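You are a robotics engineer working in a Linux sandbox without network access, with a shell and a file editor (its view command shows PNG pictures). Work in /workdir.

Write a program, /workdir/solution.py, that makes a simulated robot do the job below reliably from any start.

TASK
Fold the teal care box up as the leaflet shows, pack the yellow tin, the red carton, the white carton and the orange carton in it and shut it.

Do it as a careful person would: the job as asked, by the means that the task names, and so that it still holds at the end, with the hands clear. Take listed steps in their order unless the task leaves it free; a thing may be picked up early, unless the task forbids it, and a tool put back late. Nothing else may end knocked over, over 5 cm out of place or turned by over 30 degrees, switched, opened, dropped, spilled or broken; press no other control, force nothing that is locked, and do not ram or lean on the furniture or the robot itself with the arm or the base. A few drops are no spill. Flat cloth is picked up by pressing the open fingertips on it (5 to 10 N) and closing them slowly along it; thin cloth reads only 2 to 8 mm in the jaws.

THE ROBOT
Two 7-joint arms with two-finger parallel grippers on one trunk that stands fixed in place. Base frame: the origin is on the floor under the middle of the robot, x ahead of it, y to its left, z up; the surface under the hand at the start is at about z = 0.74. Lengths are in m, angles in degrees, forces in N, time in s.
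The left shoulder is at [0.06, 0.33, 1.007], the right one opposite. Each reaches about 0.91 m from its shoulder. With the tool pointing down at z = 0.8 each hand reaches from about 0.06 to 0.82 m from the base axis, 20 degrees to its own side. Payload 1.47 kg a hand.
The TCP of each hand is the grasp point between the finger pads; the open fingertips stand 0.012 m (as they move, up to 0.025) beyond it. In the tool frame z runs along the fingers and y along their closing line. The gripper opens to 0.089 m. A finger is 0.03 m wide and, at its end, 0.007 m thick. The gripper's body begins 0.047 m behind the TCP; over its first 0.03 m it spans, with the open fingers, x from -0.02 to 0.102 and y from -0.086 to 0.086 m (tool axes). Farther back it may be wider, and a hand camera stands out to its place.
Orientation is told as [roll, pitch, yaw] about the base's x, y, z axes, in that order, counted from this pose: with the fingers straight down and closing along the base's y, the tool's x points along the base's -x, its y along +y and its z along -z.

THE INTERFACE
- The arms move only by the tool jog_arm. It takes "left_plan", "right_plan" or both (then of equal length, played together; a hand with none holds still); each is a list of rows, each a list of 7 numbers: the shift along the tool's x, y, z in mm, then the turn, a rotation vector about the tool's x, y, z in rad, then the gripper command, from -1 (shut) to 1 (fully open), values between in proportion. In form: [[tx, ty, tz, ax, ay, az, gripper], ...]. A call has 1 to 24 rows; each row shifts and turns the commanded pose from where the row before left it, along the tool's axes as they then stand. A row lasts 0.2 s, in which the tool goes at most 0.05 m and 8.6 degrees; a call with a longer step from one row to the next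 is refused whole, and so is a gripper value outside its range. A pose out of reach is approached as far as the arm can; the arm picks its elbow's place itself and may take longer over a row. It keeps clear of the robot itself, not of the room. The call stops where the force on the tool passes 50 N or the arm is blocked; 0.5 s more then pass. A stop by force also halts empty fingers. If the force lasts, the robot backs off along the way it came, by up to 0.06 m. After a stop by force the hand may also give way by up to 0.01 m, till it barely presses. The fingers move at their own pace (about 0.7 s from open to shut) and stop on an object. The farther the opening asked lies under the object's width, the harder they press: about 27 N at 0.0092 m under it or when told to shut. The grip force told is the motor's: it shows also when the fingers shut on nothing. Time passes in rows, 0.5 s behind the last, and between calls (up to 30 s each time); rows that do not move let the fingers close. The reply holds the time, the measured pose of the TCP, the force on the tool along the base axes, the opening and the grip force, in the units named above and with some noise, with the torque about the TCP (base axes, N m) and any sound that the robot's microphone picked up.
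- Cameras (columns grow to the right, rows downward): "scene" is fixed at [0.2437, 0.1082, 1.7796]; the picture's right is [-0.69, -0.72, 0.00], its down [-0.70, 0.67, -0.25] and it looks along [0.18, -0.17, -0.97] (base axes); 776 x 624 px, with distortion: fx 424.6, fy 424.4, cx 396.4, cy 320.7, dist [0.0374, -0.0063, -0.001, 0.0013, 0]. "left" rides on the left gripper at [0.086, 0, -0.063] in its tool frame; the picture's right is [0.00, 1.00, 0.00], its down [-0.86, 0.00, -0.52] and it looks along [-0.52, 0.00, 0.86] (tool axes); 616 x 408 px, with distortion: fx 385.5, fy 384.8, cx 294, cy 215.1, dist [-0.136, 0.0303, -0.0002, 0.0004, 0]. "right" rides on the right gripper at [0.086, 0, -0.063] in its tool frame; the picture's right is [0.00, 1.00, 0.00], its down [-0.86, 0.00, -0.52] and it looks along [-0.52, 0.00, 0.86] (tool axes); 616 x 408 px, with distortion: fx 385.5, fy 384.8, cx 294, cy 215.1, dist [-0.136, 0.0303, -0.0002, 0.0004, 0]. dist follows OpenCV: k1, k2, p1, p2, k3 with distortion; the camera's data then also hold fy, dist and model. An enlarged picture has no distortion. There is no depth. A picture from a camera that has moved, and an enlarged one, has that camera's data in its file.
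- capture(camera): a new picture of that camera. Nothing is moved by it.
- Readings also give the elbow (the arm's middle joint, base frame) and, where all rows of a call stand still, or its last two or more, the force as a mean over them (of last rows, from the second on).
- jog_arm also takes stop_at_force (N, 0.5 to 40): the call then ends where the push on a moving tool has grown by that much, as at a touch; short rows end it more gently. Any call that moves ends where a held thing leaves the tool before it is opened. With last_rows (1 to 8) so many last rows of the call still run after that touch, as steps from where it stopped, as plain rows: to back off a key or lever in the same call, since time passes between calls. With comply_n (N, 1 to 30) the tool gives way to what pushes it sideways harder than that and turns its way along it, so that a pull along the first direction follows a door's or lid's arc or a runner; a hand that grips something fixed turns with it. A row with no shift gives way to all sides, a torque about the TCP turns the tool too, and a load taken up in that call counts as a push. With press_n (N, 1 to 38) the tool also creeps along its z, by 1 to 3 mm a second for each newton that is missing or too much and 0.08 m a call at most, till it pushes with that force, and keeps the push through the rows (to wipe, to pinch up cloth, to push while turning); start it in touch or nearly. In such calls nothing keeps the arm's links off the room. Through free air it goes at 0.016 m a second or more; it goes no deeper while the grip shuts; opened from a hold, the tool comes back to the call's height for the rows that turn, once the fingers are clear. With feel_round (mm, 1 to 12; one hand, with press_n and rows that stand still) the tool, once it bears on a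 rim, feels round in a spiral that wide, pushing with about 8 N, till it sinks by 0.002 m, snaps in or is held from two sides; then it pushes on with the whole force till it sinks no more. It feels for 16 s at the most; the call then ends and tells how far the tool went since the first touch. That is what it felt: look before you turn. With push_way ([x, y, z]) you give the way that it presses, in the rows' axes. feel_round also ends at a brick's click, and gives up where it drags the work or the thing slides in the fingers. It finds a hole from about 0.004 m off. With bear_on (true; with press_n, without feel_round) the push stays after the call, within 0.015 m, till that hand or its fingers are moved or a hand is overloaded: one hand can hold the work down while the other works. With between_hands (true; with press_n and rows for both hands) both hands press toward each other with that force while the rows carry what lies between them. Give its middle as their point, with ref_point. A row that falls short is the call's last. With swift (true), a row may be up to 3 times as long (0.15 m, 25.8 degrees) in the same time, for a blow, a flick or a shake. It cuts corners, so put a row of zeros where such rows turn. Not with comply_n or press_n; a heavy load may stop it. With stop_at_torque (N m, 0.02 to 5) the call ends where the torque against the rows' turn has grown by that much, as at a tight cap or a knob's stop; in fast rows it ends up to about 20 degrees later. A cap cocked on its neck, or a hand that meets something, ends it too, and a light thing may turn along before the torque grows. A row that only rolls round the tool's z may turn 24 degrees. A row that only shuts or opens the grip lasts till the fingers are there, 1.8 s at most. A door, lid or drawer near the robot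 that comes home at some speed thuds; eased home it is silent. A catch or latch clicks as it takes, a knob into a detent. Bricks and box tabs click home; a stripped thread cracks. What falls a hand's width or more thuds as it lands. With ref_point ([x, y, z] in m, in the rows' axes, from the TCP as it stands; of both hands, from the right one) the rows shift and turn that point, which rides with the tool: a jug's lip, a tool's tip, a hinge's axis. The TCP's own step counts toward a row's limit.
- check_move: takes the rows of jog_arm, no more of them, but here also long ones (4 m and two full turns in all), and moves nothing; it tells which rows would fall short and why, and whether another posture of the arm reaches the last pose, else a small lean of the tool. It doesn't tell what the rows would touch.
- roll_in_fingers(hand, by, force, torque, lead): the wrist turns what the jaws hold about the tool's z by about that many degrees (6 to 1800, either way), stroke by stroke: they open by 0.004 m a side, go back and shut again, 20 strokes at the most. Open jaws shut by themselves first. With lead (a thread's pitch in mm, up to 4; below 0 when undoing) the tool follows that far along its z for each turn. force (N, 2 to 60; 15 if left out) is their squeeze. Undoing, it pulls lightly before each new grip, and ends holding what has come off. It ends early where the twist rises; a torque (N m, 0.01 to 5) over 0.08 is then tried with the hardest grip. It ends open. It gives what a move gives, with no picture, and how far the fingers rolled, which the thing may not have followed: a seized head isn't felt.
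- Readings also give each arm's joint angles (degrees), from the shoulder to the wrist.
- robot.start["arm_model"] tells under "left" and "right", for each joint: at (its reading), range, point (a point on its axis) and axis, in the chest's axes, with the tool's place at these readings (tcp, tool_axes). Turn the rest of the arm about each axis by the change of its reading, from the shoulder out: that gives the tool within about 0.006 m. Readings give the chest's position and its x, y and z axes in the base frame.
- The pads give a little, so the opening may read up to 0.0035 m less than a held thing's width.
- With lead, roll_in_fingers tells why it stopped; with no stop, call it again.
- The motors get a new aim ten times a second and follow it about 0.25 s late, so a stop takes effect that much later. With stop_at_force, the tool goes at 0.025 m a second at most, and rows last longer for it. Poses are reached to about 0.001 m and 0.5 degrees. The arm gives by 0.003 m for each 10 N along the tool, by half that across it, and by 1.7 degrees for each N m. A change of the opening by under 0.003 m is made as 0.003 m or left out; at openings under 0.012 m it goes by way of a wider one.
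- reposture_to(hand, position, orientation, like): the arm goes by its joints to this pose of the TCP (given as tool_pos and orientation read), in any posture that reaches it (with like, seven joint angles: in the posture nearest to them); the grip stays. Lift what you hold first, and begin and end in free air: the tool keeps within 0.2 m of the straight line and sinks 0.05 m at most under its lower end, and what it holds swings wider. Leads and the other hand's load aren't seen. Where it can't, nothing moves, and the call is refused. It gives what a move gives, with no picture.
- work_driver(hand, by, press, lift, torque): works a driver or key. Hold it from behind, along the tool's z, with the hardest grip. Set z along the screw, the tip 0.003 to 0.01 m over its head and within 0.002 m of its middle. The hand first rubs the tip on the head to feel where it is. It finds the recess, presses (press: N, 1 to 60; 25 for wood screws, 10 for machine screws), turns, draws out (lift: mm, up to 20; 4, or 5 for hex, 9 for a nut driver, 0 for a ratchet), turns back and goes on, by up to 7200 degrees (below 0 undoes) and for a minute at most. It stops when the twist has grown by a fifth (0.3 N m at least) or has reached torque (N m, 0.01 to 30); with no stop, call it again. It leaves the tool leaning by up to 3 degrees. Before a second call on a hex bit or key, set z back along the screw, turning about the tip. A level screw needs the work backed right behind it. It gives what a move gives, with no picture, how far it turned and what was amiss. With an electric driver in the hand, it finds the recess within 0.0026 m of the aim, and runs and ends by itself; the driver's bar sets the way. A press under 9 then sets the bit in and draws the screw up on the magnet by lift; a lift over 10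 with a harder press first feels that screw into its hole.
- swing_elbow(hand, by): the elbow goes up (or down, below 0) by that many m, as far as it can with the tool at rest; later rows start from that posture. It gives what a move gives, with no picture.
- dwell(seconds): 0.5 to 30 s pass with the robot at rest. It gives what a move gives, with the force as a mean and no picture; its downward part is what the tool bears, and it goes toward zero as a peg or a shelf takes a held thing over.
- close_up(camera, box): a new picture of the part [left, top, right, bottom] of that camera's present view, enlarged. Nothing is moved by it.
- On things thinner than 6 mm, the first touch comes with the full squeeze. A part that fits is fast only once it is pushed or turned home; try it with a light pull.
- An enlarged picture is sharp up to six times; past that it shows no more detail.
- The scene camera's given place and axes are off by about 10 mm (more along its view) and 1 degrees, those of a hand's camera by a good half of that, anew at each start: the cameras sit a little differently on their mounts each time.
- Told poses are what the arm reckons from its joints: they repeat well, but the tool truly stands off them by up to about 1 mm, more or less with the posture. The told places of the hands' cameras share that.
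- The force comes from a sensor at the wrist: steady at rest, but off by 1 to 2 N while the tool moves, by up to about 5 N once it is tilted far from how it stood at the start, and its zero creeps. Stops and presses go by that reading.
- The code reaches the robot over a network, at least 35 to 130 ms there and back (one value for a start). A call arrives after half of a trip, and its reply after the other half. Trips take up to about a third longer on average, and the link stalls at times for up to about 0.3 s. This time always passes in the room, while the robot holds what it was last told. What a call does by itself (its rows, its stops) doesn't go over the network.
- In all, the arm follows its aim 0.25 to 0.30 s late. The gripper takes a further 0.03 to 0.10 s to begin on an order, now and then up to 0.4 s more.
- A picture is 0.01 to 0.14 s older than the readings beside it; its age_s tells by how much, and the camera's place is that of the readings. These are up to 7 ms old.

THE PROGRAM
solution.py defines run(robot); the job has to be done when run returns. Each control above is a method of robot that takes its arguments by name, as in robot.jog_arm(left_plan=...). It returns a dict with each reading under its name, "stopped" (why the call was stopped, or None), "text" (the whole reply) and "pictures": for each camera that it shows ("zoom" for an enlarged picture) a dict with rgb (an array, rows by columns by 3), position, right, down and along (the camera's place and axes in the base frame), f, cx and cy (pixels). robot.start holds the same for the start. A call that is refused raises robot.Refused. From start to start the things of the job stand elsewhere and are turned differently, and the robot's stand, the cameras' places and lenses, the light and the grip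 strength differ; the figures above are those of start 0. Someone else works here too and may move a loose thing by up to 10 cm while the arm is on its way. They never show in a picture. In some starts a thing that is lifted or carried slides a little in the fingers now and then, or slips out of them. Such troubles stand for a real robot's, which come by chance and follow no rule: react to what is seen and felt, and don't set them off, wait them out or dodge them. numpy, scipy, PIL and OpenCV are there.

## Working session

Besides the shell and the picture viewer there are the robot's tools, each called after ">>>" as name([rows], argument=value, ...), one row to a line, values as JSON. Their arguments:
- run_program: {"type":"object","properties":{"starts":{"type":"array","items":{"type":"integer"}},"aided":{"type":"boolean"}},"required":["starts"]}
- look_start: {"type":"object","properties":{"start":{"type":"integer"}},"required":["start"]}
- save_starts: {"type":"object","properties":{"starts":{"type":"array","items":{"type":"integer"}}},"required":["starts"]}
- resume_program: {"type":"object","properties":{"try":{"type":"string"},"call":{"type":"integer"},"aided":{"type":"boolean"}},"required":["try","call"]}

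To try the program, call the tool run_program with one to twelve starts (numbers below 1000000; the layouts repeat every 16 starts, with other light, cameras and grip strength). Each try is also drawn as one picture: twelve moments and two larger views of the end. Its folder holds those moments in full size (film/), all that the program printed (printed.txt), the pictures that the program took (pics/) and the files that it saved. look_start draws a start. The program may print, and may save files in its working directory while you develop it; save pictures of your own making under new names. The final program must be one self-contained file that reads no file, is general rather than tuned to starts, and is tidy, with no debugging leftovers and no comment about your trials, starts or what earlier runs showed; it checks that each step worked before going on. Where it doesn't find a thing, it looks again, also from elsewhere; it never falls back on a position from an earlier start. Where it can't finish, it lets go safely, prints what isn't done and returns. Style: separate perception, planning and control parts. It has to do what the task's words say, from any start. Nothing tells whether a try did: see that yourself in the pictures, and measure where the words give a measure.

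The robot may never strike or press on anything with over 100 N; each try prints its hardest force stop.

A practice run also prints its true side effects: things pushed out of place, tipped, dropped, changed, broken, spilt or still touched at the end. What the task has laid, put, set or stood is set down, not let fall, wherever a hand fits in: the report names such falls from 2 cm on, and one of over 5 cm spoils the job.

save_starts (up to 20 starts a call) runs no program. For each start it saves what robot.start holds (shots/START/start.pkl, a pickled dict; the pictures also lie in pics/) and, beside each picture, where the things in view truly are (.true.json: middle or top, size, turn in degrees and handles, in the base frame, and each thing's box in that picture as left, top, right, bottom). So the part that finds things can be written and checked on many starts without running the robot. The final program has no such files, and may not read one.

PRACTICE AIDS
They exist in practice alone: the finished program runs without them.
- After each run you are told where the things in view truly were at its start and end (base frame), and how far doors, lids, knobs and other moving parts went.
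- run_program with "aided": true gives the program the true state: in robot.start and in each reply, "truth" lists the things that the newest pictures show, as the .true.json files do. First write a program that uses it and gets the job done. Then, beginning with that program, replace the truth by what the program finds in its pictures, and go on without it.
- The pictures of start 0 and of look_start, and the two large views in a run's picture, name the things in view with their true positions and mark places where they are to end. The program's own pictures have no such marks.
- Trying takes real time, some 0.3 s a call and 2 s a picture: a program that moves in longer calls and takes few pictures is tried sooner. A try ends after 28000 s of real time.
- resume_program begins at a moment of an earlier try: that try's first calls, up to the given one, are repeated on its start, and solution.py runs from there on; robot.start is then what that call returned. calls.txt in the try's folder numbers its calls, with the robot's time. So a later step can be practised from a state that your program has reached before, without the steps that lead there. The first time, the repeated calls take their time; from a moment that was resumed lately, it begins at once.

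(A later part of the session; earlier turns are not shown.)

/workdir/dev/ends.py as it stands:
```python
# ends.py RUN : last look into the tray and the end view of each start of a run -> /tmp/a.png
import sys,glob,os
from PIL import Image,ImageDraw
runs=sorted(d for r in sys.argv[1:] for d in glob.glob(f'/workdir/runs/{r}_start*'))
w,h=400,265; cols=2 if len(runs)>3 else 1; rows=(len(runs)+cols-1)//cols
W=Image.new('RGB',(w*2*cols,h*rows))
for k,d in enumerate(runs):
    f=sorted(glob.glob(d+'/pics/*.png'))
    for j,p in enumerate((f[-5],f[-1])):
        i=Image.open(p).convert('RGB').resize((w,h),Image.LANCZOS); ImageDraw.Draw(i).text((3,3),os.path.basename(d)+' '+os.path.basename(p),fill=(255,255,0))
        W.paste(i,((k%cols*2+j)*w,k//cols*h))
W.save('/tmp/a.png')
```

View /tmp/a.png

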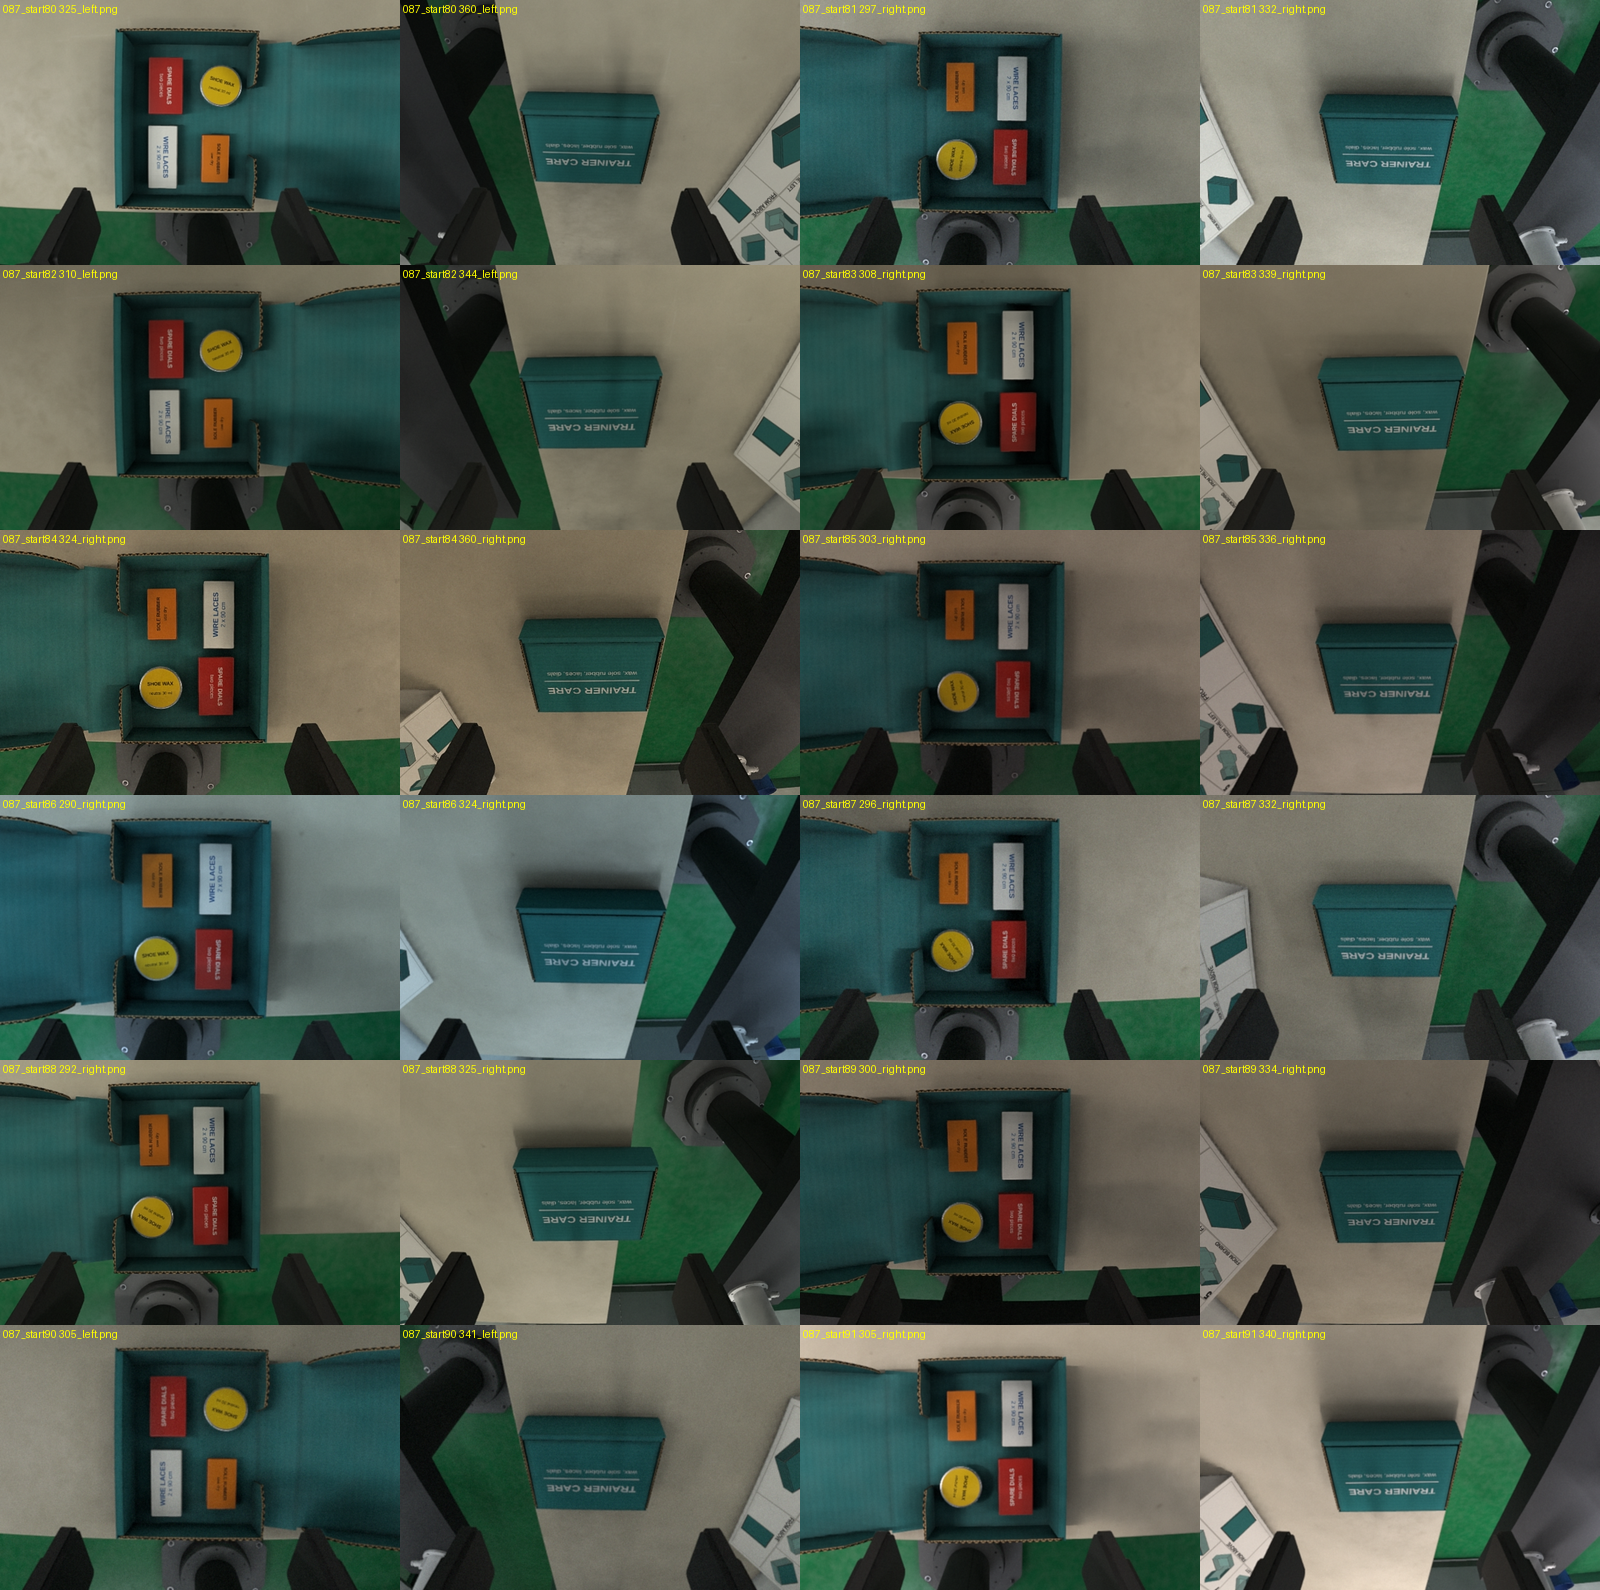

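>>> run_program(starts=[92,93,94,95])

```text
start 92: the program ran to its end; ended at 504 s after 285 calls; force stops 0; side effects: none; picture: runs/088_start92/film.png
truly, at the start (base frame, m): teal care box middle [0.569, 0.042, 0.741], turned -29.0 degrees; yellow tin middle [0.511, 0.398, 0.75], turned 50.0 degrees; teal care box inside top [0.57, 0.043, 0.743], turned -29.0 degrees; red carton middle [0.632, 0.512, 0.75], turned -71.0 degrees; white carton middle [0.653, -0.297, 0.749], turned 175.0 degrees; orange carton middle [0.511, -0.344, 0.75], turned 59.0 degrees; teal care box left back ear middle [0.511, 0.197, 0.741], turned to 0.0 degrees (shut 90.0, open 0.0); teal care box left lid wing middle [0.571, 0.284, 0.741], turned to 0.0 degrees (shut 90.0, open 0.0); teal care box inner wall middle [0.489, -0.102, 0.741], turned to -0.0 degrees (shut 90.0, open 0.0); teal care box left side middle [0.458, 0.104, 0.741], turned to 0.0 degrees (shut 90.0, open 0.0); teal care box wall top middle [0.503, -0.077, 0.741], turned to -0.0 degrees (shut 90.0, open 0.0); teal care box front wall middle [0.517, -0.052, 0.741], turned to -0.0 degrees (shut 90.0, open 0.0); teal care box back wall middle [0.622, 0.135, 0.741], turned to -0.0 degrees (shut 90.0, open 0.0); teal care box lid middle [0.671, 0.224, 0.741], turned to 0.0 degrees (shut 90.0, open 0.0); teal care box left front ear middle [0.406, 0.01, 0.741], turned to -0.0 degrees (shut 90.0, open 0.0); teal care box right front ear middle [0.628, -0.114, 0.741], turned to -0.0 degrees (shut 90.0, open 0.0)
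truly, at the end (base frame, m): teal care box middle [0.518, -0.091, 0.741], turned -2.0 degrees; teal care box wall top middle [0.516, -0.169, 0.793], turned to 87.3 degrees (shut 90.0, open 0.0); teal care box front wall middle [0.516, -0.173, 0.767], turned to 89.4 degrees (shut 90.0, open 0.0); teal care box inner wall middle [0.516, -0.166, 0.768], turned to 91.9 degrees (shut 90.0, open 0.0); teal care box lid flap middle [0.516, -0.161, 0.768], turned to 86.0 degrees (shut 90.0, open 0.0); teal care box lid middle [0.518, -0.084, 0.791], turned to 93.8 degrees (shut 90.0, open 0.0); teal care box back wall middle [0.521, -0.008, 0.767], turned to 87.6 degrees (shut 90.0, open 0.0); teal care box right lid wing middle [0.615, -0.09, 0.771], turned to 90.5 degrees (shut 90.0, open 0.0); teal care box left lid wing middle [0.421, -0.084, 0.771], turned to 90.3 degrees (shut 90.0, open 0.0); teal care box right side middle [0.62, -0.094, 0.767], turned to 89.5 degrees (shut 90.0, open 0.0); teal care box left side middle [0.416, -0.088, 0.767], turned to 89.5 degrees (shut 90.0, open 0.0)
truly, parts that move: teal care box left back ear turns from 90 (shut) to 0 (open) degrees: 0 at the start, -78.9 to 172 on the way, 89.5 at the end; teal care box left lid wing turns from 90 (shut) to 0 (open) degrees: 0 at the start, 0 to 172 on the way, 90.3 at the end; teal care box inner wall turns from 90 (shut) to 0 (open) degrees: -0 at the start, -0 to 110.4 on the way, 91.9 at the end; teal care box left side turns from 90 (shut) to 0 (open) degrees: 0 at the start, 0 to 161.6 on the way, 89.5 at the end; teal care box wall top turns from 90 (shut) to 0 (open) degrees: -0 at the start, -0.2 to 114.2 on the way, 87.3 at the end; teal care box front wall turns from 90 (shut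) to 0 (open) degrees: -0 at the start, -0.1 to 90.5 on the way, 89.4 at the end; teal care box back wall turns from 90 (shut) to 0 (open) degrees: -0 at the start, -0.1 to 90.5 on the way, 87.6 at the end; teal care box lid turns from 90 (shut) to 0 (open) degrees: 0 at the start, -0.7 to 93.8 on the way, 93.8 at the end
The box is folded, packed and shut.

start 93: the program ran to its end; ended at 515 s after 282 calls; force stops 0; side effects: none; picture: runs/088_start93/film.png
truly, at the start (base frame, m): teal care box middle [0.624, 0.199, 0.741], turned 146.0 degrees; yellow tin middle [0.583, 0.621, 0.75], turned -154.0 degrees; teal care box inside top [0.623, 0.198, 0.743], turned 146.0 degrees; red carton middle [0.658, 0.482, 0.75], turned -110.0 degrees; white carton middle [0.55, -0.195, 0.749], turned 100.0 degrees; orange carton middle [0.586, -0.286, 0.75], turned -154.0 degrees; teal care box lid middle [0.507, 0.026, 0.741], turned to -0.0 degrees (shut 90.0, open 0.0); teal care box left lid wing middle [0.601, -0.042, 0.741], turned to 0.0 degrees (shut 90.0, open 0.0); teal care box lid flap middle [0.452, -0.055, 0.741], turned to 0.0 degrees (shut 90.0, open 0.0); teal care box back wall middle [0.564, 0.111, 0.741], turned to -0.0 degrees (shut 90.0, open 0.0); teal care box left back ear middle [0.669, 0.04, 0.741], turned to 0.0 degrees (shut 90.0, open 0.0); teal care box right lid wing middle [0.408, 0.089, 0.741], turned to 0.0 degrees (shut 90.0, open 0.0); teal care box right back ear middle [0.459, 0.182, 0.741], turned to 0.0 degrees (shut 90.0, open 0.0); teal care box right side middle [0.519, 0.271, 0.741], turned to 0.0 degrees (shut 90.0, open 0.0); teal care box left side middle [0.73, 0.128, 0.741], turned to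 0.0 degrees (shut 90.0, open 0.0); teal care box right front ear middle [0.58, 0.36, 0.741], turned to -0.0 degrees (shut 90.0, open 0.0)
truly, at the end (base frame, m): teal care box middle [0.566, 0.101, 0.741], turned -179.0 degrees; teal care box inside top [0.566, 0.099, 0.743], turned -179.0 degrees; teal care box wall top middle [0.565, 0.179, 0.793], turned to 89.0 degrees (shut 90.0, open 0.0); teal care box front wall middle [0.565, 0.183, 0.767], turned to 89.5 degrees (shut 90.0, open 0.0); teal care box inner wall middle [0.565, 0.176, 0.768], turned to 90.6 degrees (shut 90.0, open 0.0); teal care box lid flap middle [0.565, 0.171, 0.765], turned to 84.7 degrees (shut 90.0, open 0.0); teal care box lid middle [0.566, 0.094, 0.789], turned to 94.6 degrees (shut 90.0, open 0.0); teal care box back wall middle [0.568, 0.018, 0.767], turned to 87.7 degrees (shut 90.0, open 0.0); teal care box right lid wing middle [0.469, 0.095, 0.77], turned to 90.5 degrees (shut 90.0, open 0.0); teal care box right side middle [0.465, 0.099, 0.767], turned to 89.9 degrees (shut 90.0, open 0.0); teal care box left lid wing middle [0.663, 0.098, 0.77], turned to 91.0 degrees (shut 90.0, open 0.0); teal care box left side middle [0.668, 0.103, 0.767], turned to 89.8 degrees (shut 90.0, open 0.0)
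truly, parts that move: teal care box lid turns from 90 (shut) to 0 (open) degrees: -0 at the start, -0.8 to 94.6 on the way, 94.6 at the end; teal care box left lid wing turns from 90 (shut) to 0 (open) degrees: 0 at the start, 0 to 172 on the way, 91 at the end; teal care box lid flap turns from 90 (shut) to 0 (open) degrees: 0 at the start, -0.1 to 102.8 on the way, 84.7 at the end; teal care box back wall turns from 90 (shut) to 0 (open) degrees: -0 at the start, -0 to 90.5 on the way, 87.7 at the end; teal care box left back ear turns from 90 (shut) to 0 (open) degrees: 0 at the start, -77 to 172 on the way, 89.5 at the end; teal care box right lid wing turns from 90 (shut) to 0 (open) degrees: 0 at the start, 0 to 172 on the way, 90.5 at the end; teal care box right back ear turns from 90 (shut) to 0 (open) degrees: 0 at the start, -78.8 to 172 on the way, 89.5 at the end; teal care box right side turns from 90 (shut) to 0 (open) degrees: 0 at the start, 0 to 161.6 on the way, 89.9 at the end
The box is folded, packed and shut.

start 94: the program ran to its end; ended at 523 s after 288 calls; force stops 0; side effects: none; picture: runs/088_start94/film.png
truly, at the start (base frame, m): teal care box middle [0.508, -0.112, 0.741], turned 14.0 degrees; yellow tin middle [0.352, 0.344, 0.75], turned 138.0 degrees; teal care box inside top [0.508, -0.11, 0.743], turned 14.0 degrees; red carton middle [0.561, 0.279, 0.75], turned -99.0 degrees; white carton middle [0.409, -0.495, 0.749], turned -91.0 degrees; orange carton middle [0.647, -0.476, 0.75], turned -171.0 degrees; teal care box lid middle [0.457, 0.091, 0.741], turned to 0.0 degrees (shut 90.0, open 0.0); teal care box lid flap middle [0.433, 0.185, 0.741], turned to 0.0 degrees (shut 90.0, open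 0.0); teal care box left lid wing middle [0.343, 0.066, 0.741], turned to 0.0 degrees (shut 90.0, open 0.0); teal care box right lid wing middle [0.57, 0.122, 0.741], turned to 0.0 degrees (shut 90.0, open 0.0); teal care box back wall middle [0.482, -0.008, 0.741], turned to -0.0 degrees (shut 90.0, open 0.0); teal care box left back ear middle [0.359, -0.04, 0.741], turned to 0.0 degrees (shut 90.0, open 0.0); teal care box right back ear middle [0.605, 0.022, 0.741], turned to 0.0 degrees (shut 90.0, open 0.0); teal care box inner wall middle [0.548, -0.272, 0.741], turned to -0.0 degrees (shut 90.0, open 0.0); teal care box wall top middle [0.541, -0.244, 0.741], turned to -0.0 degrees (shut 90.0, open 0.0); teal care box left front ear middle [0.411, -0.247, 0.741], turned to -0.0 degrees (shut 90.0, open 0.0)
truly, at the end (base frame, m): teal care box middle [0.424, -0.077, 0.741], turned 1.0 degrees; teal care box wall top middle [0.426, -0.156, 0.793], turned to 88.1 degrees (shut 90.0, open 0.0); teal care box front wall middle [0.426, -0.159, 0.767], turned to 89.5 degrees (shut 90.0, open 0.0); teal care box inner wall middle [0.426, -0.152, 0.768], turned to 91.4 degrees (shut 90.0, open 0.0); teal care box lid flap middle [0.425, -0.148, 0.77], turned to 86.3 degrees (shut 90.0, open 0.0); teal care box lid middle [0.424, -0.07, 0.792], turned to 93.1 degrees (shut 90.0, open 0.0); teal care box back wall middle [0.422, 0.005, 0.767], turned to 87.6 degrees (shut 90.0, open 0.0); teal care box right lid wing middle [0.52, -0.071, 0.772], turned to 92.0 degrees (shut 90.0, open 0.0); teal care box left lid wing middle [0.327, -0.076, 0.772], turned to 91.0 degrees (shut 90.0, open 0.0); teal care box right side middle [0.525, -0.075, 0.767], turned to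 89.7 degrees (shut 90.0, open 0.0); teal care box left side middle [0.322, -0.08, 0.767], turned to 89.8 degrees (shut 90.0, open 0.0)
truly, parts that move: teal care box lid turns from 90 (shut) to 0 (open) degrees: 0 at the start, -0.7 to 93.1 on the way, 93.1 at the end; teal care box lid flap turns from 90 (shut) to 0 (open) degrees: 0 at the start, -0.1 to 104.4 on the way, 86.3 at the end; teal care box left lid wing turns from 90 (shut) to 0 (open) degrees: 0 at the start, 0 to 172 on the way, 91 at the end; teal care box right lid wing turns from 90 (shut) to 0 (open) degrees: 0 at the start, 0 to 172 on the way, 92 at the end; teal care box back wall turns from 90 (shut) to 0 (open) degrees: -0 at the start, -0 to 90.5 on the way, 87.6 at the end; teal care box left back ear turns from 90 (shut) to 0 (open) degrees: 0 at the start, -78.8 to 172 on the way, 89.5 at the end; teal care box right back ear turns from 90 (shut) to 0 (open) degrees: 0 at the start, -77.1 to 172 on the way, 89.5 at the end; teal care box inner wall turns from 90 (shut) to 0 (open) degrees: -0 at the start, -0 to 107.2 on the way, 91.4 at the end
The box is folded, packed and shut.

start 95: the program ran to its end; ended at 569 s after 332 calls; force stops 0; side effects: none; picture: runs/088_start95/film.png
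truly, at the start (base frame, m): teal care box middle [0.552, 0.09, 0.741], turned -161.0 degrees; yellow tin middle [0.472, 0.335, 0.75], turned -83.0 degrees; teal care box inside top [0.552, 0.088, 0.743], turned -161.0 degrees; red carton middle [0.713, 0.277, 0.75], turned 124.0 degrees; white carton middle [0.509, -0.282, 0.749], turned -114.0 degrees; orange carton middle [0.658, -0.306, 0.75], turned 112.0 degrees; teal care box right back ear middle [0.466, -0.053, 0.741], turned to 0.0 degrees (shut 90.0, open 0.0); teal care box right lid wing middle [0.511, -0.149, 0.741], turned to 0.0 degrees (shut 90.0, open 0.0); teal care box right side middle [0.431, 0.048, 0.741], turned to 0.0 degrees (shut 90.0, open 0.0); teal care box lid middle [0.62, -0.108, 0.741], turned to 0.0 degrees (shut 90.0, open 0.0); teal care box back wall middle [0.587, -0.012, 0.741], turned to -0.0 degrees (shut 90.0, open 0.0); teal care box inner wall middle [0.498, 0.245, 0.741], turned to -0.0 degrees (shut 90.0, open 0.0); teal care box wall top middle [0.507, 0.219, 0.741], turned to -0.0 degrees (shut 90.0, open 0.0); teal care box front wall middle [0.517, 0.191, 0.741], turned to -0.0 degrees (shut 90.0, open 0.0); teal care box right front ear middle [0.396, 0.15, 0.741], turned to -0.0 degrees (shut 90.0, open 0.0); teal care box lid flap middle [0.652, -0.2, 0.741], turned to 0.0 degrees (shut 90.0, open 0.0)
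truly, at the end (base frame, m): teal care box middle [0.516, 0.1, 0.741], turned -180.0 degrees; teal care box inside top [0.516, 0.098, 0.743], turned -180.0 degrees; teal care box wall top middle [0.516, 0.179, 0.793], turned to 86.4 degrees (shut 90.0, open 0.0); teal care box front wall middle [0.516, 0.182, 0.767], turned to 89.5 degrees (shut 90.0, open 0.0); teal care box inner wall middle [0.516, 0.175, 0.768], turned to 93.1 degrees (shut 90.0, open 0.0); teal care box lid flap middle [0.516, 0.17, 0.766], turned to 84.9 degrees (shut 90.0, open 0.0); teal care box lid middle [0.516, 0.093, 0.79], turned to 94.5 degrees (shut 90.0, open 0.0); teal care box back wall middle [0.517, 0.017, 0.767], turned to 87.7 degrees (shut 90.0, open 0.0); teal care box left lid wing middle [0.613, 0.096, 0.77], turned to 92.2 degrees (shut 90.0, open 0.0); teal care box right lid wing middle [0.419, 0.095, 0.77], turned to 89.7 degrees (shut 90.0, open 0.0); teal care box left side middle [0.618, 0.1, 0.767], turned to 89.6 degrees (shut 90.0, open 0.0); teal care box right side middle [0.415, 0.1, 0.767], turned to 89.6 degrees (shut 90.0, open 0.0)
truly, parts that move: teal care box right back ear turns from 90 (shut) to 0 (open) degrees: 0 at the start, -78.8 to 172 on the way, 89.7 at the end; teal care box right lid wing turns from 90 (shut) to 0 (open) degrees: 0 at the start, 0 to 172 on the way, 89.7 at the end; teal care box right side turns from 90 (shut) to 0 (open) degrees: 0 at the start, 0 to 161.6 on the way, 89.6 at the end; teal care box lid turns from 90 (shut) to 0 (open) degrees: 0 at the start, -0.8 to 94.5 on the way, 94.5 at the end; teal care box back wall turns from 90 (shut) to 0 (open) degrees: -0 at the start, -0 to 90.5 on the way, 87.7 at the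 end; teal care box inner wall turns from 90 (shut) to 0 (open) degrees: -0 at the start, -0 to 109.5 on the way, 93.1 at the end; teal care box wall top turns from 90 (shut) to 0 (open) degrees: -0 at the start, -0.1 to 116.7 on the way, 86.4 at the end; teal care box front wall turns from 90 (shut) to 0 (open) degrees: -0 at the start, -0 to 90.6 on the way, 89.5 at the end
The box is folded, packed and shut.
```

```bash
cd /workdir; sed -n 14,75p runs/087_start85/calls.txt | awk '{printf "%s:%.1f%s ", $1, $2-p, substr($4,1,1); p=$2}'; echo; python3 dev/ends.py 088; cmp solution.py bak/solution_087.py && echo same
```

```text
14:16.6c 15:0.0c 16:7.7j 17:2.5j 18:0.1c 19:1.3j 20:1.6j 21:1.3j 22:2.8j 23:1.5j 24:1.4j 25:1.0j 26:2.5j 27:0.1c 28:2.2j 29:0.7j 30:1.7r 31:0.0c 32:0.1c 33:2.2j 34:1.2j 35:1.1j 36:1.2j 37:1.2j 38:1.1j 39:1.3j 40:1.2j 41:1.3j 42:1.0j 43:0.9j 44:1.0j 45:1.8j 46:2.2j 47:0.0c 48:0.1c 49:2.8j 50:1.1j 51:1.2j 52:1.2j 53:0.7j 54:2.6j 55:2.9j 56:0.0c 57:0.1c 58:2.8j 59:1.1j 60:1.2j 61:1.2j 62:1.7j 63:3.0j 64:0.1c 65:0.1c 66:3.6j 67:1.5j 68:1.2j 69:0.0c 70:3.5j 71:1.1j 72:1.4j 73:2.3j 74:3.0j 75:1.2j 
same
```

View /tmp/a.png

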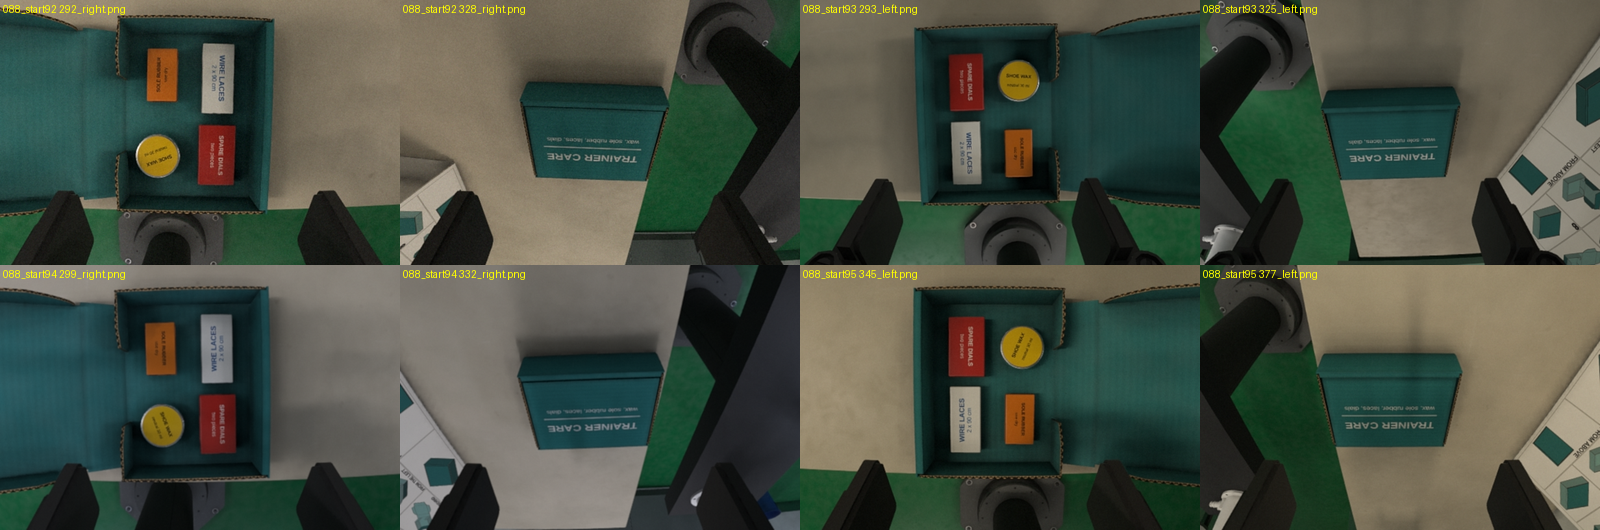

